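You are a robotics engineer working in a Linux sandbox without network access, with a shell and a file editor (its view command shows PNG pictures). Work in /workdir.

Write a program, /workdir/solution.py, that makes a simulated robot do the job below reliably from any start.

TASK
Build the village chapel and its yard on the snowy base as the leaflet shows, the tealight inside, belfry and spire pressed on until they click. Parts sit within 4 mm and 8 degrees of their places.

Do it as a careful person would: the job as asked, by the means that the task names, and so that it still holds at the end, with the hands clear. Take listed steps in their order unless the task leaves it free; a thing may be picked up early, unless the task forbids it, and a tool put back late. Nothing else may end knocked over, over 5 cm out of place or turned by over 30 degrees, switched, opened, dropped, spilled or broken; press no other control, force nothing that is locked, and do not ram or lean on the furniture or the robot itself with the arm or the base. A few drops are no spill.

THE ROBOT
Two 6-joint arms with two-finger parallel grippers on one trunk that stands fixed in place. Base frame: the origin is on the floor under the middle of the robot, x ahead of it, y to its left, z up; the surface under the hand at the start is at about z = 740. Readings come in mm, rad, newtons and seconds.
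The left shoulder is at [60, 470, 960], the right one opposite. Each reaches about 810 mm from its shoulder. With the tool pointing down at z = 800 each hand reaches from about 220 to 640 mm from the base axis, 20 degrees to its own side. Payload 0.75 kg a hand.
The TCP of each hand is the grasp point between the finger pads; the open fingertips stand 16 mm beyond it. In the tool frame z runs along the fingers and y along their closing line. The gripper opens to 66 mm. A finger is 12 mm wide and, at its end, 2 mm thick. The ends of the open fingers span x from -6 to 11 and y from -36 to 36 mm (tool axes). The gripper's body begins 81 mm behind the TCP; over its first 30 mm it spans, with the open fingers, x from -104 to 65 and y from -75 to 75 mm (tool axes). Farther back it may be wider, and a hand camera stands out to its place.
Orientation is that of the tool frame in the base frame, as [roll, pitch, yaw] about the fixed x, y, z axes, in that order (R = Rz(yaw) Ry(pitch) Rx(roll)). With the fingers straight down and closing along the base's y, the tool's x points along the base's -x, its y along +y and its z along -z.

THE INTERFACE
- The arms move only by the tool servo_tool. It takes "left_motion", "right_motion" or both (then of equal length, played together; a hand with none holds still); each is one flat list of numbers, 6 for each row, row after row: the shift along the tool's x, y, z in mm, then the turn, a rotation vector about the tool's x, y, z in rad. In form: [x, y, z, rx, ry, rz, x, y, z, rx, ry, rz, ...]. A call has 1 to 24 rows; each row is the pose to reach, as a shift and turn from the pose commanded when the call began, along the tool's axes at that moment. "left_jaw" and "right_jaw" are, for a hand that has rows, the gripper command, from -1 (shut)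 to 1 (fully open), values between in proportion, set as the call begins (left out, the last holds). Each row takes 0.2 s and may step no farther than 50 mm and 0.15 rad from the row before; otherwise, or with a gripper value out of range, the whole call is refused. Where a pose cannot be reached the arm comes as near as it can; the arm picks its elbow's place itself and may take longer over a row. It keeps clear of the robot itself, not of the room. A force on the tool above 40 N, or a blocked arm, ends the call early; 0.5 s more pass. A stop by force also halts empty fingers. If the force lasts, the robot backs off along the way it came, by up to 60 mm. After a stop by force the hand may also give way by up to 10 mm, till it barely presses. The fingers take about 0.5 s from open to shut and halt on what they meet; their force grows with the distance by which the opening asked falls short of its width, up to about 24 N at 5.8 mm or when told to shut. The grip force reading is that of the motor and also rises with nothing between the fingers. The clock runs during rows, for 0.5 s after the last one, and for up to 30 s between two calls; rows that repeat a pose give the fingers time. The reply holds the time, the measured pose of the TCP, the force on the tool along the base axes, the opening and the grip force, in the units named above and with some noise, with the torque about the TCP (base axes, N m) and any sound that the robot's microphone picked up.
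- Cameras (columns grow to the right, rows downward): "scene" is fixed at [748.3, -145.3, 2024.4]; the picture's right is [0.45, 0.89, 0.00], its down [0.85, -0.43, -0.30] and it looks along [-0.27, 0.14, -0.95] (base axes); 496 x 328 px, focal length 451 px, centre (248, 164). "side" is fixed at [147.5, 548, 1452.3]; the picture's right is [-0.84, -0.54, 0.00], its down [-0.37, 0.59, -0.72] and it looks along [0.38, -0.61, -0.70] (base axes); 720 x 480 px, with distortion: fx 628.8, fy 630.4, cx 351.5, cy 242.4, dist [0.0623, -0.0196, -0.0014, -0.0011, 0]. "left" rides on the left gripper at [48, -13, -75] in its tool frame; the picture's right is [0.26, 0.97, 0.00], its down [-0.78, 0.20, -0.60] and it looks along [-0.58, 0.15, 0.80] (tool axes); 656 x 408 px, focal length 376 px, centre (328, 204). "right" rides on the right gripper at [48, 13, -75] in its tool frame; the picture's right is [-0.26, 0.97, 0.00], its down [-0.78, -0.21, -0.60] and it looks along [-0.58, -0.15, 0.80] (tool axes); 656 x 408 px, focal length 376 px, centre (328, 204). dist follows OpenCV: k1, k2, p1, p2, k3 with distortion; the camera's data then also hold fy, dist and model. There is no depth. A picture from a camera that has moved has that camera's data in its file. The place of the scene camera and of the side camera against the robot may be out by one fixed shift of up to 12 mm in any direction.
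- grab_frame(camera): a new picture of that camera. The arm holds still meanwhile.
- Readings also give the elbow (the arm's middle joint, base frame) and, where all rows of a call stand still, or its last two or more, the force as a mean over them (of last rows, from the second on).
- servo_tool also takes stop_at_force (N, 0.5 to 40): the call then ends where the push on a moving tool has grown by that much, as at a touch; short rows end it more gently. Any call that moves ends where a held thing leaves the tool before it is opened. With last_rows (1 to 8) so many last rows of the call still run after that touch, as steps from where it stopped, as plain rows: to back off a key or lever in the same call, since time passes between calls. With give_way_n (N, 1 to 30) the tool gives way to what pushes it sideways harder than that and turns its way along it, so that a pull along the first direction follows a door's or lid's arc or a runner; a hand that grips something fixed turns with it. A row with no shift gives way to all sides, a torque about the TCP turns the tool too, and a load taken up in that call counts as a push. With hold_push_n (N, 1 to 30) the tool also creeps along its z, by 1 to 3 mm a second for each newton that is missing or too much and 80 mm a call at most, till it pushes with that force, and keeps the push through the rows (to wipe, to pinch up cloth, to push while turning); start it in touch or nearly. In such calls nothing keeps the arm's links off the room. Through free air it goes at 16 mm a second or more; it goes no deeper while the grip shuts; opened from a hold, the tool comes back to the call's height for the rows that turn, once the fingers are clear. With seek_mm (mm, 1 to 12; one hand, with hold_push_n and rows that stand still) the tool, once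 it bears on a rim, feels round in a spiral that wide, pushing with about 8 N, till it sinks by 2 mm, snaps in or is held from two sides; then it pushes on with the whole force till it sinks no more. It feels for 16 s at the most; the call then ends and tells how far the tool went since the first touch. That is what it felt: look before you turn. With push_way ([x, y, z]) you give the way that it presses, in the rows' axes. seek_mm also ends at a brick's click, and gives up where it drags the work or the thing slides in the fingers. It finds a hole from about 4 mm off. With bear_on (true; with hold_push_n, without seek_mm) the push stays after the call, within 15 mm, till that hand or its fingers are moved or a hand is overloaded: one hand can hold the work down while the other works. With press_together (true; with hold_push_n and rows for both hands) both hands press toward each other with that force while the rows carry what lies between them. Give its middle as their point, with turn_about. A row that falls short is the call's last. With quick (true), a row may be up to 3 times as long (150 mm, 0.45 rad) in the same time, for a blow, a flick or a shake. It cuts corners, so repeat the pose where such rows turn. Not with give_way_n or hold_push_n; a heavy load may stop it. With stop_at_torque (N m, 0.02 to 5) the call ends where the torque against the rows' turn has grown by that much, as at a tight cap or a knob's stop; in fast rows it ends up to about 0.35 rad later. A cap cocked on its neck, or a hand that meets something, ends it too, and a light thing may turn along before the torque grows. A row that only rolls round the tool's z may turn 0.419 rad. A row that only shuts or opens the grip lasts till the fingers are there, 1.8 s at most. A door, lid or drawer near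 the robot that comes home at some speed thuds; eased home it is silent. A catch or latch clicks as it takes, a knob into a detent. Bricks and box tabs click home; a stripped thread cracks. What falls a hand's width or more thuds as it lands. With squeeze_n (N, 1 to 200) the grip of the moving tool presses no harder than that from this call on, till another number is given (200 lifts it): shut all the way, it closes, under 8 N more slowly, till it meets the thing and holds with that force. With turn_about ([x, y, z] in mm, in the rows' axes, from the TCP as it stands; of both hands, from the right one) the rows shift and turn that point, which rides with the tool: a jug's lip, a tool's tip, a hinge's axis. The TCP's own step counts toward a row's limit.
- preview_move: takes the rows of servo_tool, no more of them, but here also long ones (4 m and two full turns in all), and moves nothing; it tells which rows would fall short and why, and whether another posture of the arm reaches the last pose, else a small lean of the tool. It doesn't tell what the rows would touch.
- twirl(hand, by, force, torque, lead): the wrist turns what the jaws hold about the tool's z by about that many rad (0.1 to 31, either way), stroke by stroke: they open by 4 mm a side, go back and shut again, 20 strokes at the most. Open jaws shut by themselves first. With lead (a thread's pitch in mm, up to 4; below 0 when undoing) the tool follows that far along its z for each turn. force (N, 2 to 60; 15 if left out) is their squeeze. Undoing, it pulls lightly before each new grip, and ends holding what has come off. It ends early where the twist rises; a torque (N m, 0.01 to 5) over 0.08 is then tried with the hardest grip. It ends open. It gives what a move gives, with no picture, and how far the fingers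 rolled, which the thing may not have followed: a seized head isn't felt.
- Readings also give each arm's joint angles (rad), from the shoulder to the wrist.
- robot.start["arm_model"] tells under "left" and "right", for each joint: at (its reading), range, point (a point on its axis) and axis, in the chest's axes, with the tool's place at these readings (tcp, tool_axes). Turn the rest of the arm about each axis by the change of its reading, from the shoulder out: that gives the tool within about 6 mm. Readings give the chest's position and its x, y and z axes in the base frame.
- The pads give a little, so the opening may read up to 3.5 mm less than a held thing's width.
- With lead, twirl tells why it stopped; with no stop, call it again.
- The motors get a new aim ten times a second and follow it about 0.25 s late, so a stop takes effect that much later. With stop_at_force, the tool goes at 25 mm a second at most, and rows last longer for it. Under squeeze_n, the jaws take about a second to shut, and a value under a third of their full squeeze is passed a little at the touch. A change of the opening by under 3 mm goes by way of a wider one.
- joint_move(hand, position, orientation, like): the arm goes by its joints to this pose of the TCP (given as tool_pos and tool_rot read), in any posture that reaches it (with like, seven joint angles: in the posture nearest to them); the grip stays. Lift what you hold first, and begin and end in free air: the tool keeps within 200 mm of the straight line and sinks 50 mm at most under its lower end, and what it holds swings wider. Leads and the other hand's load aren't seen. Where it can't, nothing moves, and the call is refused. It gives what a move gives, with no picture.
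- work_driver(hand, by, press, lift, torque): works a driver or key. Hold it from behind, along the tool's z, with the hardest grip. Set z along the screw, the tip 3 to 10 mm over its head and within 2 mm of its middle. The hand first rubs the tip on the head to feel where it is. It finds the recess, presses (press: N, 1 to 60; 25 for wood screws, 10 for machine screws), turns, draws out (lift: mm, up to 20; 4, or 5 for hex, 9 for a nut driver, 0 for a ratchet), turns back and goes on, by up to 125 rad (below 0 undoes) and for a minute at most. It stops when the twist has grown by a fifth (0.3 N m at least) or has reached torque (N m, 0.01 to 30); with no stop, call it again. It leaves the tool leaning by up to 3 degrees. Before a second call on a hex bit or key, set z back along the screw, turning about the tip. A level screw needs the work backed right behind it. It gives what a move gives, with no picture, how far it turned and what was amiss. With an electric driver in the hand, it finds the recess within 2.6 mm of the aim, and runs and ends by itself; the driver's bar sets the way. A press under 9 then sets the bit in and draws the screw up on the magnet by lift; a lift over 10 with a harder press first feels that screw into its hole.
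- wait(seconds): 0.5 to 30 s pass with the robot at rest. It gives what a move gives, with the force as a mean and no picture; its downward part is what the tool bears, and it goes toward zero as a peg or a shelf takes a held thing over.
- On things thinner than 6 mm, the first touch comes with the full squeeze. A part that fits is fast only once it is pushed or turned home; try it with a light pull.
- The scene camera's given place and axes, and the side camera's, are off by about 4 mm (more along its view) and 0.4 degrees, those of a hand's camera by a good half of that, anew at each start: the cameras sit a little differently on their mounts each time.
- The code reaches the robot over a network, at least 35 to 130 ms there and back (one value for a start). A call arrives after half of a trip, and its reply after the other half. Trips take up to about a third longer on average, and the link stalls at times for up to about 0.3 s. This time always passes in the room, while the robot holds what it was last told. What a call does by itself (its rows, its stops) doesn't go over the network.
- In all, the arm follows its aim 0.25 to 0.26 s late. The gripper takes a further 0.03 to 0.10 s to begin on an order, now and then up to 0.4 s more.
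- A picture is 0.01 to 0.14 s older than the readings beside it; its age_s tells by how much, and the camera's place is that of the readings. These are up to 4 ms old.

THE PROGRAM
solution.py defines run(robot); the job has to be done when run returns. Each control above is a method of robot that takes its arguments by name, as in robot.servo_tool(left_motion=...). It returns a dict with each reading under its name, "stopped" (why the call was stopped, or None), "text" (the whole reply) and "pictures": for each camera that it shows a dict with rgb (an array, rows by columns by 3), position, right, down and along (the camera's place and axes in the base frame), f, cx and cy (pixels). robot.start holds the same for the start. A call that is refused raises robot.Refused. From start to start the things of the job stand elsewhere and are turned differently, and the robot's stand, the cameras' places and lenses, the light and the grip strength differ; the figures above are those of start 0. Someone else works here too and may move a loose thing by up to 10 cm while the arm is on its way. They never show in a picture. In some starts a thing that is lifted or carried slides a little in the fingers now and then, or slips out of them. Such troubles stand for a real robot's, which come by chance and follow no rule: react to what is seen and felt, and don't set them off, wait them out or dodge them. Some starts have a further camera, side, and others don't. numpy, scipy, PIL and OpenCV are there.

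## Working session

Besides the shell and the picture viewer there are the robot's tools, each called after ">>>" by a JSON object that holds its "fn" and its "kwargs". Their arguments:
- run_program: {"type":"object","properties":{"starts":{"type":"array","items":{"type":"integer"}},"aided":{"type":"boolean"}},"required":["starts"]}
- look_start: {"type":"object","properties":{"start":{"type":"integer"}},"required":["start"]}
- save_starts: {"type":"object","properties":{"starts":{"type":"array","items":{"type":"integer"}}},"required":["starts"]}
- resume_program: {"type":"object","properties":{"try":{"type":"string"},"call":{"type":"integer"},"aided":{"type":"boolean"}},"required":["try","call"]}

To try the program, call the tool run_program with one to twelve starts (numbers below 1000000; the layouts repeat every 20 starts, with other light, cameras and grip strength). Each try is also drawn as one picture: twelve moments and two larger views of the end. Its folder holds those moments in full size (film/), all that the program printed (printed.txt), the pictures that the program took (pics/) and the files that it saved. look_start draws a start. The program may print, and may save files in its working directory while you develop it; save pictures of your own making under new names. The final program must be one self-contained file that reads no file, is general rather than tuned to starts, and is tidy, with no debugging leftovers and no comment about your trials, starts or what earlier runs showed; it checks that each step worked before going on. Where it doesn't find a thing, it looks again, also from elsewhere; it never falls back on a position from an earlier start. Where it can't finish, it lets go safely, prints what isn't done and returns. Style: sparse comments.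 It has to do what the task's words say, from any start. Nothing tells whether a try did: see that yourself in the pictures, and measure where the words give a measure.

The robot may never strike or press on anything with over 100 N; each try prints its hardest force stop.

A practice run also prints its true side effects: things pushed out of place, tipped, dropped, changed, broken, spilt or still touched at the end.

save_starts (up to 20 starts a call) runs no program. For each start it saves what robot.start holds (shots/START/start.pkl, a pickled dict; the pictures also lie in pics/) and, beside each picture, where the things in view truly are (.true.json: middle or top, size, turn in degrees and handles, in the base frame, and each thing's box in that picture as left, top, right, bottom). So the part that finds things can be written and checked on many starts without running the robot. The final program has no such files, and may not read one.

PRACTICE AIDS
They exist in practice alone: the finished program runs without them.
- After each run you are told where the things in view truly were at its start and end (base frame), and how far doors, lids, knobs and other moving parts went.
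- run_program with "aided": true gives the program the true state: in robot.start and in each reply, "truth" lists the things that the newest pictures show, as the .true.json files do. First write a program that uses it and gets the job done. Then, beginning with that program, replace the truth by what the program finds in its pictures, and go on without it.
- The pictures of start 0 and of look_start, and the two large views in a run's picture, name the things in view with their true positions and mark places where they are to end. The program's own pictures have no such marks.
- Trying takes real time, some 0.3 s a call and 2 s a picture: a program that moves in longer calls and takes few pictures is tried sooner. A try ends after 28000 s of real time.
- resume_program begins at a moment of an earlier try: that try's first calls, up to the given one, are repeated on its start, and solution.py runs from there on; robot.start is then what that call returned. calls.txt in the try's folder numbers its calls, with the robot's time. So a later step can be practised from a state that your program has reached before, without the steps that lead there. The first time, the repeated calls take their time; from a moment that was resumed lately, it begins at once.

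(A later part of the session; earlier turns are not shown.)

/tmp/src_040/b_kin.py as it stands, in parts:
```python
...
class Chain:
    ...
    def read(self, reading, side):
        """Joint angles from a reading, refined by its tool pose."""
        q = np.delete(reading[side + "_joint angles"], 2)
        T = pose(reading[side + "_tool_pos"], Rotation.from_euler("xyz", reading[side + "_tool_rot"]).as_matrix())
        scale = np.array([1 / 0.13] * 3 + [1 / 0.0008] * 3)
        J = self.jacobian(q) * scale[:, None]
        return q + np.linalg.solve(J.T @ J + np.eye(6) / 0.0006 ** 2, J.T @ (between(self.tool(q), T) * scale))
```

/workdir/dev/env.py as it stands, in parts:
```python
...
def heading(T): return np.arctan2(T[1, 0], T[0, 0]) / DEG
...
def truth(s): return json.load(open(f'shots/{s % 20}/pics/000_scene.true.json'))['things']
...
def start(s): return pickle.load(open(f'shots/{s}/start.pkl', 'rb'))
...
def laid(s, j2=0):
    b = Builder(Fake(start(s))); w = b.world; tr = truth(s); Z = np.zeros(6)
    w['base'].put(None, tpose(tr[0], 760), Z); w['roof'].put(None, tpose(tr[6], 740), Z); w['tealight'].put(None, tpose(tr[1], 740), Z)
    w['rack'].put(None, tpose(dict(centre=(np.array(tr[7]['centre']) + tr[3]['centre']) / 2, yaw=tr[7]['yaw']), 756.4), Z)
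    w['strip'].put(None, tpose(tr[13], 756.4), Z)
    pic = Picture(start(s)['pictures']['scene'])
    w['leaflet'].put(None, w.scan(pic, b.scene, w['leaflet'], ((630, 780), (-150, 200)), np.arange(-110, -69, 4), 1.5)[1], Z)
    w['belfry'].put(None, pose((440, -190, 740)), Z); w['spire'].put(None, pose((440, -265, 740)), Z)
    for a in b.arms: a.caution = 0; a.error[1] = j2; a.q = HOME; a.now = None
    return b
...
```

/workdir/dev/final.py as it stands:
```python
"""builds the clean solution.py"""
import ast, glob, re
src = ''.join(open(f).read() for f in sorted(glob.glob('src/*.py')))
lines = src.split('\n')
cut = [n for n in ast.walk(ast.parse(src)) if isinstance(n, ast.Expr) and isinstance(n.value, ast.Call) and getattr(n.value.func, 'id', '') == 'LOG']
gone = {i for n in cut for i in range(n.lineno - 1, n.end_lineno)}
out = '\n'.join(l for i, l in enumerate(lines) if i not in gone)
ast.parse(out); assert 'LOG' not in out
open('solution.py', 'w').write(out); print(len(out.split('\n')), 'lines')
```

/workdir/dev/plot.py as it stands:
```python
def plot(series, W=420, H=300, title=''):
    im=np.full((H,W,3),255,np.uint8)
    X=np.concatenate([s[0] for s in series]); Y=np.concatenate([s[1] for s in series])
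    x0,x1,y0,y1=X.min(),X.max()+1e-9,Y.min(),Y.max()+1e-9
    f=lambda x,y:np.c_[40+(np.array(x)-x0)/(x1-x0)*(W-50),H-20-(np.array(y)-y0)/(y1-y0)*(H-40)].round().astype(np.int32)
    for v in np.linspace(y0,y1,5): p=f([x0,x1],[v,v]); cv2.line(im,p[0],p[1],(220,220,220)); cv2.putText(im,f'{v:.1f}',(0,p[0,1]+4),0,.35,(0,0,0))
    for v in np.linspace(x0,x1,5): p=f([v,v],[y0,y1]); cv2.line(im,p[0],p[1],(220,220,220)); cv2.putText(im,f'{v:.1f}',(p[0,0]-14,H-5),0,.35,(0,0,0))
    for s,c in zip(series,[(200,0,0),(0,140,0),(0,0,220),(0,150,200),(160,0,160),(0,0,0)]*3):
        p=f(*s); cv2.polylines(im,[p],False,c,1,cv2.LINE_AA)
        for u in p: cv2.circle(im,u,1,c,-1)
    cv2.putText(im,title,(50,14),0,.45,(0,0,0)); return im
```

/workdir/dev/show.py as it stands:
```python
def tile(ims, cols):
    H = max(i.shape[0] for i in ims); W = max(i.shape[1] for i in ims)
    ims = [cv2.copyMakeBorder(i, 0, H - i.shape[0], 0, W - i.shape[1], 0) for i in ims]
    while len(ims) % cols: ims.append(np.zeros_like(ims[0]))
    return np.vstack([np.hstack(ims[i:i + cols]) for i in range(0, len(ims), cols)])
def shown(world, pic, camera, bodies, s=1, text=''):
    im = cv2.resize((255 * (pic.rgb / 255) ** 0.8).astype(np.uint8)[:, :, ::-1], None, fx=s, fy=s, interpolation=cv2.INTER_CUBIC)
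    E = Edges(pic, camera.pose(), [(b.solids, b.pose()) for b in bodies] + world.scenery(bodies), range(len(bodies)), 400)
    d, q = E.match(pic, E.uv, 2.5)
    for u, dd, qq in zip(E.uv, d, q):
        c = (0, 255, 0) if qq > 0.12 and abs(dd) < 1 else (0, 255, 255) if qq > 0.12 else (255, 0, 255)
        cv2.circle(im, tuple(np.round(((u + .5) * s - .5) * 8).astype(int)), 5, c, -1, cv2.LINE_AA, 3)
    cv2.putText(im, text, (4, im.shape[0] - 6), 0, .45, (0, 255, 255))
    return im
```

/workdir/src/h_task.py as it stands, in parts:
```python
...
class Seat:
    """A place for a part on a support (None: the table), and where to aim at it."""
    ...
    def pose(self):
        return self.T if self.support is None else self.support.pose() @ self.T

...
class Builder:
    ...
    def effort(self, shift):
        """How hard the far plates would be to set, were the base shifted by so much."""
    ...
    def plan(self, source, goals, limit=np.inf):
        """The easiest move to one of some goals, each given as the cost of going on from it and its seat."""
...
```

```bash
cd /workdir && python - <<'E'
import cv2, numpy as np
d='runs/040_start88/pics/'
names=['157_left','160_left','164_left','173_left','176_right','180_left']
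ims=[cv2.imread(d+n+'.png') for n in names]
for im,n in zip(ims,names): cv2.putText(im,n,(5,20),0,.6,(0,255,255),2)
cv2.imwrite('view/m.png',np.vstack([np.hstack(ims[i:i+2]) for i in (0,2,4)]))
E
grep -h -B3 -A6 "LOST" runs/023_start14/log.txt runs/023_start18/log.txt runs/031_start63/log.txt | cut -c1-220
```

```text
[473 672s]   STOPPED stopped in row 15 (right hand): the held thing left the tool; the commanded pose is now the measured one
[473 672s]   text ['heard: thud', 'stopped in row 15 (right hand): the held thing left the tool; the commanded pose is now the measured one'] {'heard': 'thud'}
[473 672s]   move right False at [413.8 -63.5 886. ] miss [-98.1   31.43  47.28] dq [  161.  -273.   357.     9.   -71. -1692.] F [ 4.2  5.2 -0.4] gap 0.0
[474 673s] LOST tree 2 [409.16 -64.45 832.59]
[476 674s]   move right True at [412.6 -62.5 920. ] miss [-0.94 -0.15 -0.85] dq [ 1.  0.  3. -0.  0. -1.] F [-0.3 -1.1 -1.1] gap 39.8
[476 675s] PLAN tree 2 right 0.29 [165, 0] [ 0.  0. 42.] 0.0
[477 676s]   move right True at [309.6 -49.7 851.1] miss [-0.57  0.06  2.58] dq [-2. -4. -1.  8.  5. -2.] F [0.5 0.5 1.3] gap 65.8
[478 677s]   view 478_0 right tree 2:9/85 strip:63/64 |u| 0.8 moved [ 1.3  -1.85  0.23  0.11  0.09  0.02]
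[478 677s]   view 478_1 right strip:63/64 |u| 0.7 moved [ 0.37 -1.11  0.26  0.03 -0.02  0.01]
[479 679s]   move right True at [317.3 -37.7 847. ] miss [ 0.44  0.04 -1.66] dq [ 0.  1.  3. -2. -7. -1.] F [-3.1 -8.1 -0.1] gap 65.8
--
[348 492s]   STOPPED stopped in row 6 (left hand): the held thing left the tool; the commanded pose is now the measured one
[348 492s]   text ['heard: thud', 'stopped in row 6 (left hand): the held thing left the tool; the commanded pose is now the measured one'] {'heard': 'thud'}
[348 492s]   move left False at [431.6  42.6 938.2] miss [-137.22  -33.62   98.53] dq [ 180. -526.  659.   52. -207.   70.] F [ 1.1 -2.   1.1] gap 0.2
[349 492s] LOST tree 1 [427.49  38.07 881.49]
[351 494s]   move left True at [429.   41.2 972.9] miss [-0.35 -0.46  1.52] dq [ 1.  0. -5. -1.  6.  0.] F [-0.5 -0.6 -1.5] gap 39.9
[351 494s] PLAN tree 1 left 0.71 [0, 0] [ 0.  0. 42.] 30.0
[352 496s]   move left True at [334.6  68.2 848.2] miss [-1.68  0.68 -0.42] dq [-1. -3.  7.  7. -2. -7.] F [ 0.4 -0.3  1.8] gap 65.9
[353 497s]   view 353_0 left tree 1:2/85 strip:71/73 |u| 0.3 moved [ 0.57 -0.23  0.11  0.04  0.04 -0.02]
[353 497s]   view 353_1 left strip:71/73 |u| 0.2 moved [ 0.26  0.15  0.11  0.01  0.01 -0.02]
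[354 499s]   move left True at [364.9  70.8 847.2] miss [ 0.01 -1.04 -1.11] dq [ 3. -0.  3. -4. -9.  7.] F [ 1.5 -1.3  1.3] gap 65.9
--
[350 265s]   move left True at [370.1  39.8 811.4] miss [ 0.73  0.45 -1.95] dq [-0.  4. -2. -4. -2.  0.] F [-1.1  0.1 -2.4] gap 27.5
[351 268s]   move left True at [497.8 100.7 891.1] miss [-0.45  2.46  3.63] dq [ -3. -11.   8.  -2.   3.   2.] F [-6.1  5.1  0.3] gap 27.5
[351 268s] NOTE drop tree 1 [496.72  93.39 858.98]
[353 269s] LOST tree 1 [497.34  92.19 859.65]
[355 271s]   move left True at [498.8  99.2 920. ] miss [ 0.05 -0.04 -2.15] dq [-0.  3.  3.  1. -4. -0.] F [-1.1  0.3 -2.1] gap 45.8
[356 272s]   move left True at [487.   76.  978.6] miss [-1.   -0.25 -1.56] dq [ 1.  3. -1.  0.  4. -4.] F [ 7.  -3.3  1.1] gap 66.1
[357 290s] spot fallen tree 1 [(0.26, array([506., 193., 763.])), (0.28, array([505., 186., 745.]))]
[357 290s]   view 357_0 left tree 1:53/60 |u| 0.3 moved [-0.45 -1.33  2.51  0.13 -0.28 -0.  ]
[357 290s]   view 357_1 left tree 1:55/84 |u| 0.4 moved [ 0.06  0.83  0.65  1.86  0.97 -0.  ]
[357 290s] merits [0.81 0.63] 
--
[539 559s]   move right True at [342.2 -26.1 815.5] miss [-0.41 -1.19 -1.2 ] dq [-0. -2.  7. -1. -4.  3.] F [-0.8 -0.3 -3.4] gap 28.1
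[540 561s]   move right True at [446.2 -52.5 862.5] miss [-0.98  0.28  0.09] dq [ 2. -2.  4. -0. -2.  1.] F [-6.1 -7.7 -0.4] gap 28.1
[540 561s] NOTE drop tree 2 [442.36 -51.51 827.68]
[542 563s] LOST tree 2 [442.96 -51.77 828.05]
[544 565s]   move right True at [447.3 -52.8 892.7] miss [ 0.47 -0.06 -0.59] dq [ 0. -2.  6. -2. -7.  2.] F [ 1.1  1.4 -2.4] gap 45.7
[545 566s]   move right True at [381.  -52.6 976.3] miss [ 0.64 -0.21  1.88] dq [ 0.  0. -7. -5.  6.  1.] F [4.9 6.3 1. ] gap 65.8
[546 582s] spot fallen tree 2 [(0.42, array([493., -78., 763.])), (0.24, array([496., -74., 745.]))]
[546 582s]   view 546_0 right tree 2:67/96 |u| 0.7 moved [ 1.66 -0.56 -5.62  0.23  1.45 -0.  ]
[546 582s]   view 546_1 right tree 2:29/85 |u| 0.5 moved [-0.01 -1.33 -3.71  1.17 -0.01 -0.  ]
[546 582s] merits [0.67 0.32] 
--
[633 695s]   move right True at [ 307.1 -136.2  819.7] miss [0.8  1.32 1.87] dq [-0. -3. -2.  5.  0. -6.] F [-0.8  0.  -3.6] gap 36.0
[634 697s]   move right True at [444.5 -98.8 868.2] miss [-2.83 -0.26 -0.63] dq [ 4. -3.  5. -5.  4. 11.] F [-4.7 -4.4 -1. ] gap 36.0
[634 697s] NOTE drop tall tree [443.84 -98.67 834.52]
[636 699s] LOST tall tree [ 443.28 -100.53  834.41]
[638 701s]   move right True at [ 444.8 -100.8  897.7] miss [ 0.8   0.25 -0.56] dq [-1.  5. -7.  1.  6. -3.] F [-0.9 -0.6 -3.3] gap 52.3
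[639 702s]   move right True at [ 413.4 -154.6  972.8] miss [ 1.07 -0.19 -1.81] dq [-4.  4. -2.  4. -2. -2.] F [-4.4 -4.6 -1.8] gap 65.8
[640 722s] spot fallen tall tree [(0.26, array([448., -73., 764.])), (0.25, array([447., -74., 746.]))]
[640 722s]   view 640_0 right tall tree:108/143 |u| 1.2 moved [ 0.18 -6.79 -6.02 -3.31  0.54 -0.  ]
[640 722s]   view 640_1 right tall tree:76/139 |u| 0.4 moved [-0.55 -2.01 -1.02  1.79 -0.5  -0.  ]
[640 722s] merits [0.73 0.53] 
--
[769 919s]   move left True at [323.3 -78.2 861.5] miss [-0.55  0.36 -3.61] dq [ 1.  4.  3. -1. -3.  3.] F [-0.3  0.1 -2.8] gap 16.1
[770 921s]   move left True at [395.2 -17.1 875.5] miss [-1.44 -1.23  0.5 ] dq [ 2.  1. -4.  4.  5.  0.] F [ 5.3 -8.4 -1.5] gap 16.1
[770 921s] NOTE drop lantern [392.44 -10.73 790.98]
[772 922s] LOST lantern [391.98 -10.5  791.08]
[774 924s]   move left True at [394.8 -16.9 906.4] miss [-0.24  0.37  0.68] dq [ 0. -5.  7. -0. -5. -5.] F [-0.6  0.8 -3.5] gap 31.9
[775 925s]   move left True at [ 389.7  435.3 1164.1] miss [-3.43  0.88  6.  ] dq [ -2. -19.   1.   2.  -2.  -2.] F [ 3.9 -0.6  2.4] gap 66.1
[776 926s]   move right True at [ 355.9  -76.8 1016.5] miss [ 1.61 -0.07 -6.14] dq [-3. 10.  6.  2. -7. -3.] F [-4.6 -5.1 -1.8] gap 66.0
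[777 936s] spot fallen lantern [(0.25, array([374.,  -3., 746.]))]
[777 936s]   view 777_0 right lantern:90/129 |u| 1.1 moved [ 9.43  0.52  1.19 -0.06  1.45  0.  ]
[778 940s]   move right True at [333.  -63.3 816.2] miss [-0.42  0.45 -1.33] dq [ 1.  3.  1.  2. -4. -5.] F [0.9 1.2 1.4] gap 66.0
--
[823 992s]   move right True at [378.7  88.8 828. ] miss [-0.22 -0.79 -3.54] dq [ -1.  -2.  16.  -0. -13.   2.] F [-0.1 -1.3 -3.4] gap 20.9
[824 993s]   move right True at [446.8  -0.3 853. ] miss [-2.45  0.03 -0.52] dq [ 5. -5. 12. -7. -6. 14.] F [ 5.6  7.7 -1.5] gap 20.9
[824 993s] NOTE drop snowman [447.27   0.09 800.66]
[826 994s] LOST snowman [449.66  -1.2  801.64]
[828 995s]   move right True at [450.1  -0.2 888.1] miss [0.58 0.43 1.38] dq [ 0. -0. -3. -2.  1. -1.] F [ 0.2 -0.5 -2.2] gap 36.3
[829 996s]   move right True at [405.  -42.1 974.5] miss [3.15 0.11 0.01] dq [ -2.  11. -21.  -6.   7.   1.] F [-0.9 -0.4 -3.1] gap 66.0
[830 1014s] spot fallen snowman [(0.08, array([457.,  29., 758.])), (0.06, array([488., 104., 744.]))]
[830 1014s]   view 830_0 right snowman:48/94 |u| 0.5 moved [ 1.91  2.93 -3.01 -0.59 -0.36  0.  ]
[830 1014s]   view 830_1 right snowman:25/66 |u| 2.4 moved [ -8.72  13.51 -10.52  -4.69  -2.9   -0.02]
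[830 1014s] merits [0.48 0.34] 
```

View /workdir/view/m.png

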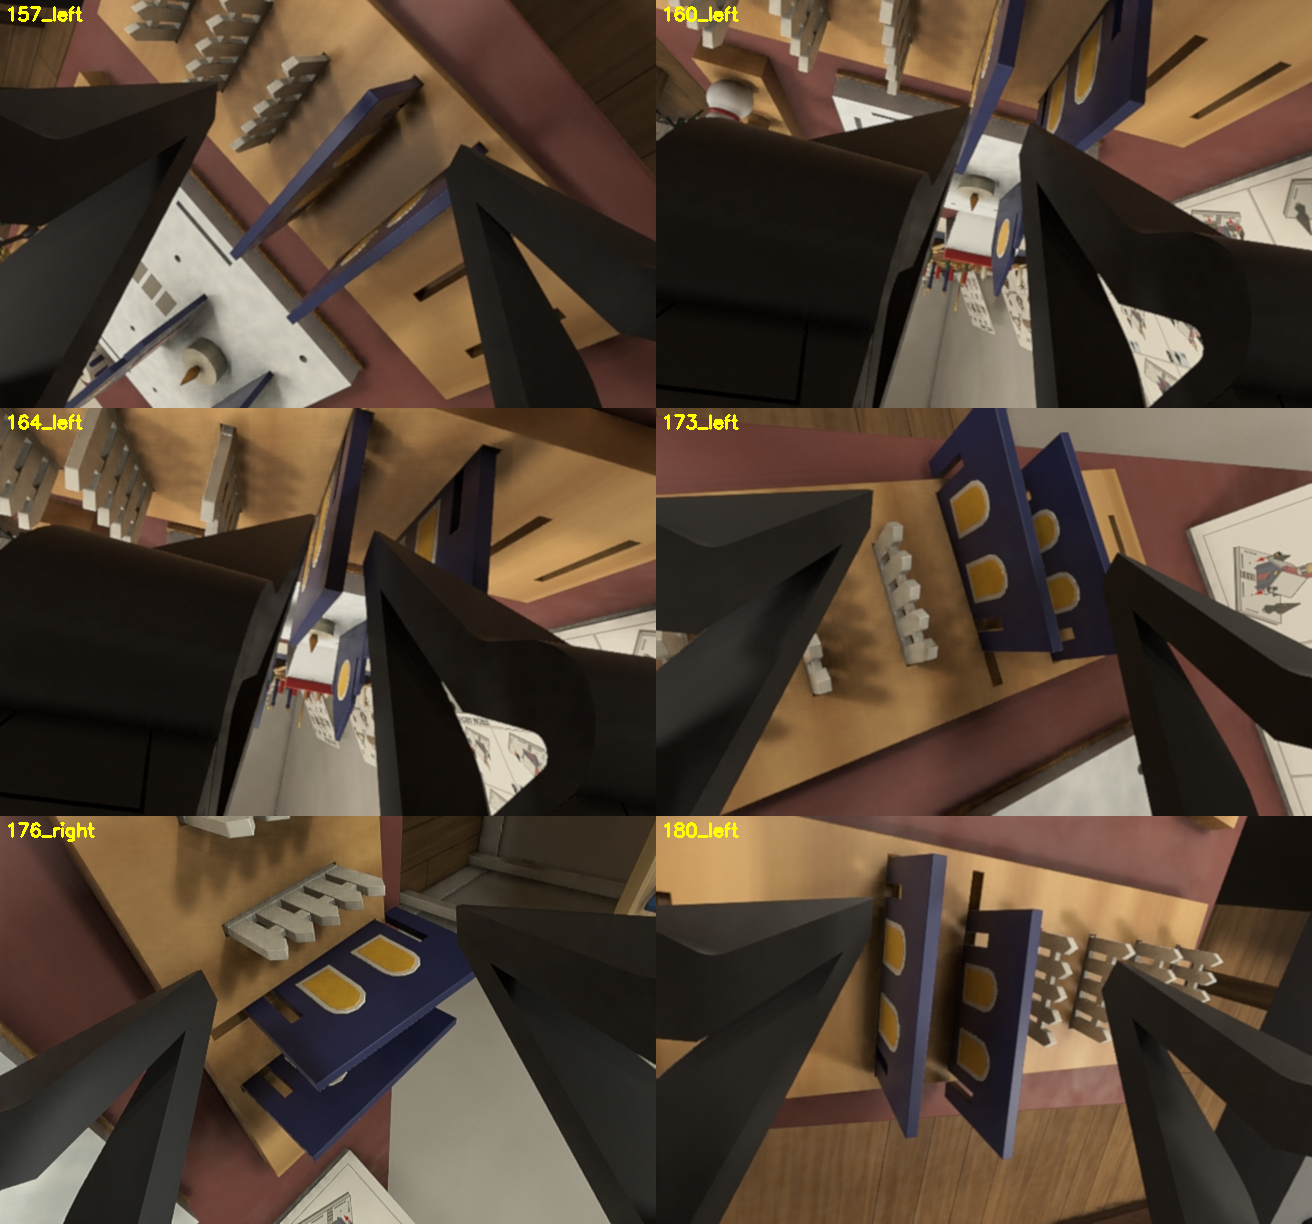

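```bash
cd /workdir && cat > solution.py <<'E'
def run(robot):
    print(robot.start["text"])
    robot.grab_frame(camera="left")
E
```

```text
(no output)
```

>>> {"fn": "resume_program", "kwargs": {"try": "040_start88", "call": 142}}

```text
start 88: the program ran to its end; ended at 242 s after 1 calls; force stops 0; side effects: none; picture: runs/041_start88/film.png
truly, at the start (base frame, mm): snowy base middle [474.0, -25.0, 750.0], turned -86.0 degrees; battery tealight middle [384.0, -282.0, 761.0], turned -99.0 degrees; door gable middle [528.0, 209.0, 804.0], turned -85.0 degrees; window gable middle [567.0, 212.0, 804.0], turned -85.0 degrees; chapel wall middle [450.0, 203.0, 778.0], turned -85.0 degrees; chapel wall middle [489.0, 206.0, 778.0], turned -85.0 degrees; snowy roof middle [573.0, -248.0, 784.0], turned -90.0 degrees; picket fence middle [295.0, 190.0, 766.0], turned -85.0 degrees; picket fence middle [334.0, 193.0, 766.0], turned -85.0 degrees; picket fence middle [373.0, 196.0, 766.0], turned -85.0 degrees; picket fence middle [412.0, 199.0, 766.0], turned -85.0 degrees; snowman middle [304.0, 63.0, 776.0], turned -91.0 degrees; brush tree middle [303.0, 3.0, 781.0], turned -91.0 degrees; brush tree middle [302.0, -57.0, 781.0], turned -91.0 degrees; street lantern middle [301.0, -117.0, 790.0], turned -91.0 degrees; tall brush tree middle [300.0, -177.0, 796.0], turned -91.0 degrees
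truly, at the end (base frame, mm): snowy base middle [474.0, -25.0, 750.0], turned -86.0 degrees; battery tealight middle [497.0, -4.0, 770.0], turned 115.0 degrees; door gable middle [461.0, -6.0, 807.0], turned -87.0 degrees; window gable middle [534.0, -1.0, 807.0], turned -86.0 degrees; chapel wall middle [449.0, 217.0, 783.0], turned -85.0 degrees; chapel wall middle [489.0, 206.0, 778.0], turned -85.0 degrees; snowy roof middle [573.0, -248.0, 784.0], turned -90.0 degrees; picket fence middle [295.0, 190.0, 766.0], turned -85.0 degrees; picket fence middle [334.0, 193.0, 766.0], turned -85.0 degrees; picket fence middle [373.0, 196.0, 766.0], turned -85.0 degrees; picket fence middle [411.0, 199.0, 766.0], turned -85.0 degrees; snowman middle [304.0, 63.0, 776.0], turned -91.0 degrees; brush tree middle [303.0, 3.0, 781.0], turned -91.0 degrees; brush tree middle [302.0, -57.0, 781.0], turned -91.0 degrees; street lantern middle [301.0, -117.0, 790.0], turned -91.0 degrees; tall brush tree middle [300.0, -177.0, 796.0], turned -91.0 degrees
time: 241.8
left_tool_pos: [449.1, 256.3, 847.8]
left_tool_rot: [-3.105, 0.714, 1.731]
left_wrist_force: [-1.1, 0.6, -2.8]
left_torque: [0.05, -0.06, 0.06]
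left_finger_gap: 0.0
left_grip_force: 17.1
left_joint angles: [0.218, 0.407, 0.0, 1.953, 1.016, 0.819, -1.946]
left_elbow: [229.2, 432.7, 1212.6]
right_tool_pos: [385.0, -436.8, 1160.5]
right_tool_rot: [3.11, 0.3, 3.133]
right_wrist_force: [1.0, 0.3, -0.2]
right_torque: [0.02, -0.06, 0.03]
right_finger_gap: 66.3
right_grip_force: 0.1
right_joint angles: [0.101, -0.262, 0.0, 1.543, 0.0, 1.56, 0.105]
right_elbow: [40.3, -472.8, 1261.9]
left joints allow a turn about the tool's z of: [1.047, -4.887]
chest position: [-0.2, -0.1, 959.9]
chest axes: [[1.0, 0.0, 0.0], [0.0, 1.0, 0.0], [0.0, 0.0, 1.0]]
```

>>> {"fn": "resume_program", "kwargs": {"try": "040_start88", "call": 141}}

```text
start 88: the program ran to its end; ended at 240 s after 1 calls; force stops 0; side effects: ch side is still touched; picture: runs/042_start88/film.png
truly, at the start (base frame, mm): snowy base middle [474.0, -25.0, 750.0], turned -86.0 degrees; battery tealight middle [384.0, -282.0, 761.0], turned -99.0 degrees; door gable middle [528.0, 209.0, 804.0], turned -85.0 degrees; window gable middle [567.0, 212.0, 804.0], turned -85.0 degrees; chapel wall middle [450.0, 203.0, 778.0], turned -85.0 degrees; chapel wall middle [489.0, 206.0, 778.0], turned -85.0 degrees; snowy roof middle [573.0, -248.0, 784.0], turned -90.0 degrees; picket fence middle [295.0, 190.0, 766.0], turned -85.0 degrees; picket fence middle [334.0, 193.0, 766.0], turned -85.0 degrees; picket fence middle [373.0, 196.0, 766.0], turned -85.0 degrees; picket fence middle [412.0, 199.0, 766.0], turned -85.0 degrees; snowman middle [304.0, 63.0, 776.0], turned -91.0 degrees; brush tree middle [303.0, 3.0, 781.0], turned -91.0 degrees; brush tree middle [302.0, -57.0, 781.0], turned -91.0 degrees; street lantern middle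 [301.0, -117.0, 790.0], turned -91.0 degrees; tall brush tree middle [300.0, -177.0, 796.0], turned -91.0 degrees
truly, at the end (base frame, mm): snowy base middle [474.0, -25.0, 750.0], turned -86.0 degrees; battery tealight middle [497.0, -4.0, 770.0], turned 115.0 degrees; door gable middle [461.0, -6.0, 807.0], turned -87.0 degrees; window gable middle [534.0, -1.0, 807.0], turned -86.0 degrees; chapel wall middle [451.0, 203.0, 791.0], turned -85.0 degrees; chapel wall middle [489.0, 206.0, 778.0], turned -85.0 degrees; snowy roof middle [573.0, -248.0, 784.0], turned -90.0 degrees; picket fence middle [295.0, 190.0, 766.0], turned -85.0 degrees; picket fence middle [334.0, 193.0, 766.0], turned -85.0 degrees; picket fence middle [373.0, 196.0, 766.0], turned -85.0 degrees; picket fence middle [411.0, 199.0, 766.0], turned -85.0 degrees; snowman middle [304.0, 63.0, 776.0], turned -91.0 degrees; brush tree middle [303.0, 3.0, 781.0], turned -91.0 degrees; brush tree middle [302.0, -57.0, 781.0], turned -91.0 degrees; street lantern middle [301.0, -117.0, 790.0], turned -91.0 degrees; tall brush tree middle [300.0, -177.0, 796.0], turned -91.0 degrees
time: 239.9
left_tool_pos: [449.1, 257.5, 823.1]
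left_tool_rot: [-3.103, 0.705, 1.737]
left_wrist_force: [-1.3, 1.0, -2.9]
left_torque: [0.07, -0.06, 0.06]
left_finger_gap: 3.8
left_grip_force: 21.6
left_joint angles: [0.22, 0.464, 0.0, 1.96, 1.059, 0.78, -2.011]
left_elbow: [243.2, 429.7, 1202.6]
right_tool_pos: [385.1, -436.8, 1160.3]
right_tool_rot: [3.11, 0.3, 3.133]
right_wrist_force: [1.0, 0.3, -0.3]
right_torque: [0.02, -0.07, 0.03]
right_finger_gap: 66.3
right_grip_force: 0.1
right_joint angles: [0.101, -0.262, 0.0, 1.543, 0.0, 1.56, 0.105]
right_elbow: [40.3, -472.8, 1261.9]
left joints allow a turn about the tool's z of: [1.047, -5.061]
chest position: [-0.2, -0.1, 959.9]
chest axes: [[1.0, 0.0, 0.0], [0.0, 1.0, 0.0], [0.0, 0.0, 1.0]]
```

>>> {"fn": "resume_program", "kwargs": {"try": "040_start88", "call": 140}}

```text
start 88: the program ran to its end; ended at 239 s after 1 calls; force stops 0; side effects: ch side is still touched; picture: runs/043_start88/film.png
truly, at the start (base frame, mm): snowy base middle [474.0, -25.0, 750.0], turned -86.0 degrees; battery tealight middle [384.0, -282.0, 761.0], turned -99.0 degrees; door gable middle [528.0, 209.0, 804.0], turned -85.0 degrees; window gable middle [567.0, 212.0, 804.0], turned -85.0 degrees; chapel wall middle [450.0, 203.0, 778.0], turned -85.0 degrees; chapel wall middle [489.0, 206.0, 778.0], turned -85.0 degrees; snowy roof middle [573.0, -248.0, 784.0], turned -90.0 degrees; picket fence middle [295.0, 190.0, 766.0], turned -85.0 degrees; picket fence middle [334.0, 193.0, 766.0], turned -85.0 degrees; picket fence middle [373.0, 196.0, 766.0], turned -85.0 degrees; picket fence middle [412.0, 199.0, 766.0], turned -85.0 degrees; snowman middle [304.0, 63.0, 776.0], turned -91.0 degrees; brush tree middle [303.0, 3.0, 781.0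], turned -91.0 degrees; brush tree middle [302.0, -57.0, 781.0], turned -91.0 degrees; street lantern middle [301.0, -117.0, 790.0], turned -91.0 degrees; tall brush tree middle [300.0, -177.0, 796.0], turned -91.0 degrees
truly, at the end (base frame, mm): snowy base middle [474.0, -25.0, 750.0], turned -86.0 degrees; battery tealight middle [497.0, -4.0, 770.0], turned 115.0 degrees; door gable middle [461.0, -6.0, 807.0], turned -87.0 degrees; window gable middle [534.0, -1.0, 807.0], turned -86.0 degrees; chapel wall middle [450.0, 203.0, 778.0], turned -85.0 degrees; chapel wall middle [489.0, 206.0, 778.0], turned -85.0 degrees; snowy roof middle [573.0, -248.0, 784.0], turned -90.0 degrees; picket fence middle [295.0, 190.0, 766.0], turned -85.0 degrees; picket fence middle [334.0, 193.0, 766.0], turned -85.0 degrees; picket fence middle [373.0, 196.0, 766.0], turned -85.0 degrees; picket fence middle [412.0, 199.0, 766.0], turned -85.0 degrees; snowman middle [304.0, 63.0, 776.0], turned -91.0 degrees; brush tree middle [303.0, 3.0, 781.0], turned -91.0 degrees; brush tree middle [302.0, -57.0, 781.0], turned -91.0 degrees; street lantern middle [301.0, -117.0, 790.0], turned -91.0 degrees; tall brush tree middle [300.0, -177.0, 796.0], turned -91.0 degrees
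time: 238.5
left_tool_pos: [449.2, 257.2, 810.1]
left_tool_rot: [-3.105, 0.709, 1.733]
left_wrist_force: [-1.2, 0.5, 0.4]
left_mean force: [-0.62, -0.2, 0.32]
left_torque: [-0.08, -0.05, 0.09]
left_finger_gap: 4.1
left_grip_force: 21.1
left_joint angles: [0.218, 0.499, 0.0, 1.962, 1.098, 0.766, -2.065]
left_elbow: [250.9, 431.0, 1194.4]
right_tool_pos: [385.3, -436.9, 1160.1]
right_tool_rot: [3.11, 0.3, 3.133]
right_wrist_force: [1.2, -0.3, -0.3]
right_mean force: [1.46, 0.04, -0.61]
right_torque: [-0.01, -0.04, 0.0]
right_finger_gap: 66.3
right_grip_force: 0.0
right_joint angles: [0.101, -0.262, 0.0, 1.543, 0.0, 1.559, 0.105]
right_elbow: [35.4, -470.5, 1266.7]
left joints allow a turn about the tool's z of: [0.873, -5.061]
chest position: [-0.2, -0.1, 959.9]
chest axes: [[1.0, 0.0, 0.0], [0.0, 1.0, 0.0], [0.0, 0.0, 1.0]]
```

```bash
cd /workdir && cat > solution.py <<'E'
import numpy as np
from scipy.spatial.transform import Rotation
def run(robot):
    R = Rotation.from_euler("xyz", robot.start["left_tool_rot"]).as_matrix()
    for i in range(14):
        d = R.T @ [0, 0, 3.0]
        r = robot.servo_tool(left_motion=[*d, 0, 0, 0])
        p = robot.grab_frame(camera="left")
        t = p.get("truth")
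        t = t["things"] if isinstance(t, dict) else t
        print(i, r["time"], r["left_tool_pos"], r["left_finger_gap"], r["left_grip_force"], r["stopped"], r.get("heard"), [x["centre"] for x in t if "wall" in x["name"]])
E
```

```text
(no output)
```

>>> {"fn": "resume_program", "kwargs": {"try": "040_start88", "call": 141, "aided": true}}

```text
start 88: the program ran to its end; ended at 253 s after 28 calls; force stops 0; side effects: none; picture: runs/044_start88/film.png
truly, at the start (base frame, mm): snowy base middle [474.0, -25.0, 750.0], turned -86.0 degrees; battery tealight middle [384.0, -282.0, 761.0], turned -99.0 degrees; door gable middle [528.0, 209.0, 804.0], turned -85.0 degrees; window gable middle [567.0, 212.0, 804.0], turned -85.0 degrees; chapel wall middle [450.0, 203.0, 778.0], turned -85.0 degrees; chapel wall middle [489.0, 206.0, 778.0], turned -85.0 degrees; snowy roof middle [573.0, -248.0, 784.0], turned -90.0 degrees; picket fence middle [295.0, 190.0, 766.0], turned -85.0 degrees; picket fence middle [334.0, 193.0, 766.0], turned -85.0 degrees; picket fence middle [373.0, 196.0, 766.0], turned -85.0 degrees; picket fence middle [412.0, 199.0, 766.0], turned -85.0 degrees; snowman middle [304.0, 63.0, 776.0], turned -91.0 degrees; brush tree middle [303.0, 3.0, 781.0], turned -91.0 degrees; brush tree middle [302.0, -57.0, 781.0], turned -91.0 degrees; street lantern middle [301.0, -117.0, 790.0], turned -91.0 degrees; tall brush tree middle [300.0, -177.0, 796.0], turned -91.0 degrees
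truly, at the end (base frame, mm): snowy base middle [474.0, -25.0, 750.0], turned -86.0 degrees; battery tealight middle [497.0, -4.0, 770.0], turned 115.0 degrees; door gable middle [461.0, -6.0, 807.0], turned -87.0 degrees; window gable middle [534.0, -1.0, 807.0], turned -86.0 degrees; chapel wall middle [447.0, 211.0, 784.0], turned -85.0 degrees; chapel wall middle [489.0, 206.0, 778.0], turned -85.0 degrees; snowy roof middle [573.0, -248.0, 784.0], turned -90.0 degrees; picket fence middle [295.0, 190.0, 766.0], turned -85.0 degrees; picket fence middle [334.0, 193.0, 766.0], turned -85.0 degrees; picket fence middle [373.0, 196.0, 766.0], turned -85.0 degrees; picket fence middle [411.0, 199.0, 766.0], turned -85.0 degrees; snowman middle [304.0, 63.0, 776.0], turned -91.0 degrees; brush tree middle [303.0, 3.0, 781.0], turned -91.0 degrees; brush tree middle [302.0, -57.0, 781.0], turned -91.0 degrees; street lantern middle [301.0, -117.0, 790.0], turned -91.0 degrees; tall brush tree middle [300.0, -177.0, 796.0], turned -91.0 degrees
0 240.7 [449.5, 257.4, 826.7] 3.8 20.8 None None [[451.0, 203.0, 794.0], [489.0, 206.0, 778.0]]
1 241.7 [450.2, 257.0, 830.5] 3.8 21.7 None None [[452.0, 203.0, 798.0], [489.0, 206.0, 778.0]]
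2 242.6 [449.3, 257.1, 834.3] 3.8 21.2 None None [[451.0, 203.0, 802.0], [489.0, 206.0, 778.0]]
3 243.5 [449.2, 257.0, 836.3] 3.8 21.0 None None [[451.0, 203.0, 804.0], [489.0, 206.0, 778.0]]
4 244.5 [449.2, 256.7, 839.2] 3.8 20.7 None None [[451.0, 203.0, 807.0], [489.0, 206.0, 778.0]]
5 245.4 [449.2, 257.1, 841.9] 3.8 21.0 None None [[451.0, 203.0, 809.0], [489.0, 206.0, 778.0]]
6 246.3 [449.3, 256.9, 845.3] 5.1 0.3 None None [[448.0, 212.0, 785.0], [489.0, 206.0, 778.0]]
7 247.5 [449.4, 256.8, 848.7] 0.1 16.4 stopped in row 1 (left hand): the held thing left the tool; the commanded pose is now the measured one None [[447.0, 211.0, 784.0], [489.0, 206.0, 778.0]]
8 248.4 [449.0, 257.2, 848.3] 0.1 17.0 None None [[447.0, 211.0, 784.0], [489.0, 206.0, 778.0]]
9 249.4 [448.8, 257.2, 848.0] 0.1 16.7 None None [[447.0, 211.0, 784.0], [489.0, 206.0, 778.0]]
10 250.3 [447.5, 257.6, 848.0] 0.1 16.6 None None [[447.0, 211.0, 784.0], [489.0, 206.0, 778.0]]
11 251.2 [446.8, 257.8, 848.0] 0.1 16.5 None None [[447.0, 211.0, 784.0], [489.0, 206.0, 778.0]]
12 252.2 [446.0, 257.8, 849.9] 0.1 16.2 None None [[447.0, 211.0, 784.0], [489.0, 206.0, 778.0]]
13 253.1 [445.7, 257.8, 853.3] 0.1 16.8 None None [[447.0, 211.0, 784.0], [489.0, 206.0, 778.0]]
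```

```bash
cd /workdir && cat > solution.py <<'E'
import numpy as np
from scipy.spatial.transform import Rotation
def run(robot):
    R = Rotation.from_euler("xyz", robot.start["left_tool_rot"]).as_matrix()
    robot.servo_tool(left_motion=[0] * 18, left_jaw=16 / 33 - 1)
    d = R.T @ np.array([0.087, -0.996, 0]) * 45
    robot.servo_tool(left_motion=[x for s in (0.25, 0.5, 0.75, 1, 1) for x in (*(d * s), 0, 0, 0)])
    r = robot.servo_tool(left_motion=[0] * 24, left_jaw=-1)
    print(r["left_tool_pos"], r["left_finger_gap"])
    for i in range(20):
        d = R.T @ [0, 0, 3.0]
        r = robot.servo_tool(left_motion=[*d, 0, 0, 0])
        p = robot.grab_frame(camera="left")
        t = p.get("truth")
        t = t["things"] if isinstance(t, dict) else t
        print(i, r["time"], r["left_tool_pos"], r["left_finger_gap"], r["left_grip_force"], r["stopped"], r.get("heard"), [x["centre"] for x in t if "wall" in x["name"]])
E
```

```text
(no output)
```

>>> {"fn": "resume_program", "kwargs": {"try": "040_start88", "call": 140, "aided": true}}

```text
start 88: the program ran to its end; ended at 262 s after 43 calls; force stops 0; side effects: ch side is still touched; picture: runs/045_start88/film.png
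truly, at the start (base frame, mm): snowy base middle [474.0, -25.0, 750.0], turned -86.0 degrees; battery tealight middle [384.0, -282.0, 761.0], turned -99.0 degrees; door gable middle [528.0, 209.0, 804.0], turned -85.0 degrees; window gable middle [567.0, 212.0, 804.0], turned -85.0 degrees; chapel wall middle [450.0, 203.0, 778.0], turned -85.0 degrees; chapel wall middle [489.0, 206.0, 778.0], turned -85.0 degrees; snowy roof middle [573.0, -248.0, 784.0], turned -90.0 degrees; picket fence middle [295.0, 190.0, 766.0], turned -85.0 degrees; picket fence middle [334.0, 193.0, 766.0], turned -85.0 degrees; picket fence middle [373.0, 196.0, 766.0], turned -85.0 degrees; picket fence middle [412.0, 199.0, 766.0], turned -85.0 degrees; snowman middle [304.0, 63.0, 776.0], turned -91.0 degrees; brush tree middle [303.0, 3.0, 781.0], turned -91.0 degrees; brush tree middle [302.0, -57.0, 781.0], turned -91.0 degrees; street lantern middle [301.0, -117.0, 790.0], turned -91.0 degrees; tall brush tree middle [300.0, -177.0, 796.0], turned -91.0 degrees
truly, at the end (base frame, mm): snowy base middle [474.0, -25.0, 750.0], turned -86.0 degrees; battery tealight middle [497.0, -4.0, 770.0], turned 115.0 degrees; door gable middle [461.0, -6.0, 807.0], turned -87.0 degrees; window gable middle [534.0, -1.0, 807.0], turned -86.0 degrees; chapel wall middle [445.0, 205.0, 820.0], turned -84.0 degrees; chapel wall middle [489.0, 206.0, 778.0], turned -85.0 degrees; snowy roof middle [573.0, -248.0, 784.0], turned -90.0 degrees; picket fence middle [294.0, 190.0, 766.0], turned -85.0 degrees; picket fence middle [333.0, 193.0, 766.0], turned -85.0 degrees; picket fence middle [372.0, 196.0, 766.0], turned -85.0 degrees; picket fence middle [411.0, 200.0, 766.0], turned -85.0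 degrees; snowman middle [304.0, 63.0, 776.0], turned -91.0 degrees; brush tree middle [303.0, 3.0, 781.0], turned -91.0 degrees; brush tree middle [302.0, -57.0, 781.0], turned -91.0 degrees; street lantern middle [301.0, -117.0, 790.0], turned -91.0 degrees; tall brush tree middle [300.0, -177.0, 796.0], turned -91.0 degrees
[453.8, 212.2, 818.0] 4.0
0 244.4 [453.6, 212.2, 817.9] 4.0 20.6 None None [[451.0, 202.0, 778.0], [489.0, 206.0, 778.0]]
1 245.3 [453.4, 212.1, 817.9] 3.9 20.9 None None [[451.0, 202.0, 778.0], [489.0, 206.0, 778.0]]
2 246.3 [452.7, 212.0, 817.9] 3.9 20.6 None None [[450.0, 202.0, 778.0], [489.0, 206.0, 778.0]]
3 247.2 [452.2, 212.1, 817.9] 3.9 20.8 None None [[450.0, 202.0, 778.0], [489.0, 206.0, 778.0]]
4 248.1 [451.2, 213.0, 818.4] 3.9 21.0 None None [[449.0, 203.0, 778.0], [489.0, 206.0, 778.0]]
5 249.0 [450.8, 213.4, 818.8] 3.9 21.0 None None [[449.0, 204.0, 778.0], [489.0, 206.0, 778.0]]
6 249.9 [451.0, 213.4, 821.6] 3.9 20.8 None None [[449.0, 204.0, 782.0], [489.0, 206.0, 778.0]]
7 250.9 [451.2, 213.1, 825.7] 3.9 21.3 None None [[449.0, 203.0, 786.0], [489.0, 206.0, 778.0]]
8 251.8 [451.1, 213.2, 828.2] 3.9 20.9 None None [[449.0, 204.0, 788.0], [489.0, 206.0, 778.0]]
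9 252.7 [451.0, 213.2, 830.3] 3.9 21.1 None None [[449.0, 204.0, 790.0], [489.0, 206.0, 778.0]]
10 253.7 [450.8, 213.4, 833.4] 3.9 21.3 None None [[449.0, 204.0, 793.0], [489.0, 206.0, 778.0]]
11 254.6 [450.7, 213.4, 836.5] 3.9 21.1 None None [[448.0, 204.0, 797.0], [489.0, 206.0, 778.0]]
12 255.5 [449.6, 213.6, 839.4] 3.9 21.4 None None [[448.0, 204.0, 800.0], [489.0, 206.0, 778.0]]
13 256.5 [449.4, 213.4, 842.7] 3.9 20.9 None None [[447.0, 204.0, 802.0], [489.0, 206.0, 778.0]]
14 257.4 [449.2, 213.7, 845.4] 3.9 21.1 None None [[447.0, 204.0, 805.0], [489.0, 206.0, 778.0]]
15 258.3 [449.0, 213.6, 848.0] 3.9 21.0 None None [[447.0, 204.0, 808.0], [489.0, 206.0, 778.0]]
16 259.2 [448.4, 213.8, 850.8] 3.9 20.8 None None [[446.0, 205.0, 811.0], [489.0, 206.0, 778.0]]
17 260.3 [448.4, 214.0, 852.9] 3.9 21.0 None None [[446.0, 205.0, 813.0], [489.0, 206.0, 778.0]]
18 261.2 [448.2, 213.6, 855.9] 3.9 21.5 None None [[446.0, 205.0, 816.0], [489.0, 206.0, 778.0]]
19 262.1 [448.0, 213.8, 859.6] 3.9 21.2 None None [[445.0, 205.0, 819.0], [489.0, 206.0, 778.0]]
```

```bash
cd /workdir && python dev/final.py >/dev/null && sed -i 's/np.arange(-110, -69, 4), 1.5)\[1\], Z)/np.arange(-110, -69, 4), 0, 1.5)[1], Z)/' dev/env.py && cat > dev/t40.py <<'E'
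exec(open('dev/env.py').read())
print([ (s, truth(s)[0]['centre'][:2], truth(s)[0]['yaw']) for s in range(20)])
b = laid(2); base = b.base; T0 = base.T.copy()
print(T0[:3, 3], heading(T0))
for x in (480, 500, 520, 540, 560, 580, 600):
    row = []
    for y in (-60, -20, 20):
        base.T = pose((x - T0[0, 3], y - T0[1, 3], 0)) @ T0
        m = b.plan(base.pose(), [(0, Seat(base, None, pose((-30, 0, 0)) @ base.pose()))])
        row.append(f'effort {b.effort(np.zeros(3)):5.2f} grip {m.cost:5.2f} {getattr(m.arm, "side", "-"):5s}')
    print(x, ' | '.join(row))
E
time python dev/t40.py; cat runs/040_start82/printed.txt
```

```text
[(0, [546.0, -9.0], -91.0), (1, [502.0, -30.0], -84.0), (2, [489.0, -20.0], -101.0), (3, [541.0, -18.0], -93.0), (4, [490.0, -18.0], -84.0), (5, [486.0, -22.0], -100.0), (6, [542.0, -28.0], -85.0), (7, [532.0, -24.0], -92.0), (8, [474.0, -25.0], -86.0), (9, [493.0, -25.0], -81.0), (10, [504.0, -12.0], -92.0), (11, [478.0, -6.0], -91.0), (12, [484.0, -24.0], -100.0), (13, [500.0, -11.0], -95.0), (14, [545.0, -8.0], -94.0), (15, [479.0, -35.0], -91.0), (16, [474.0, -24.0], -94.0), (17, [520.0, -24.0], -85.0), (18, [534.0, -34.0], -94.0), (19, [524.0, -17.0], -90.0)]
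[489. -20. 760.] -101.0
480 effort   inf grip  0.59 right | effort   inf grip  0.65 right | effort -0.63 grip  0.60 left 
500 effort   inf grip  0.59 right | effort   inf grip  0.72 right | effort   inf grip  0.71 left 
520 effort   inf grip  0.68 right | effort   inf grip  0.82 right | effort   inf grip  1.18 right
540 effort   inf grip  0.74 right | effort   inf grip  1.02 right | effort   inf grip  2.68 right
560 effort   inf grip  0.91 right | effort   inf grip  1.70 right | effort   inf grip   inf -    
580 effort   inf grip  1.57 right | effort   inf grip   inf -     | effort   inf grip   inf -    
600 effort   inf grip   inf -     | effort   inf grip   inf -     | effort   inf grip   inf -    
Stopped, because there is no way to hold the door gable. Not in place: door gable, window gable, wall 1, wall 2, roof, belfry, spire, tree 1, tree 2, tall tree, lantern, snowman, fence 1, fence 2, fence 3, fence 4.
real	0m22.643s
user	0m22.029s
sys	0m0.140s
```

View /workdir/runs/040_start82/film.png

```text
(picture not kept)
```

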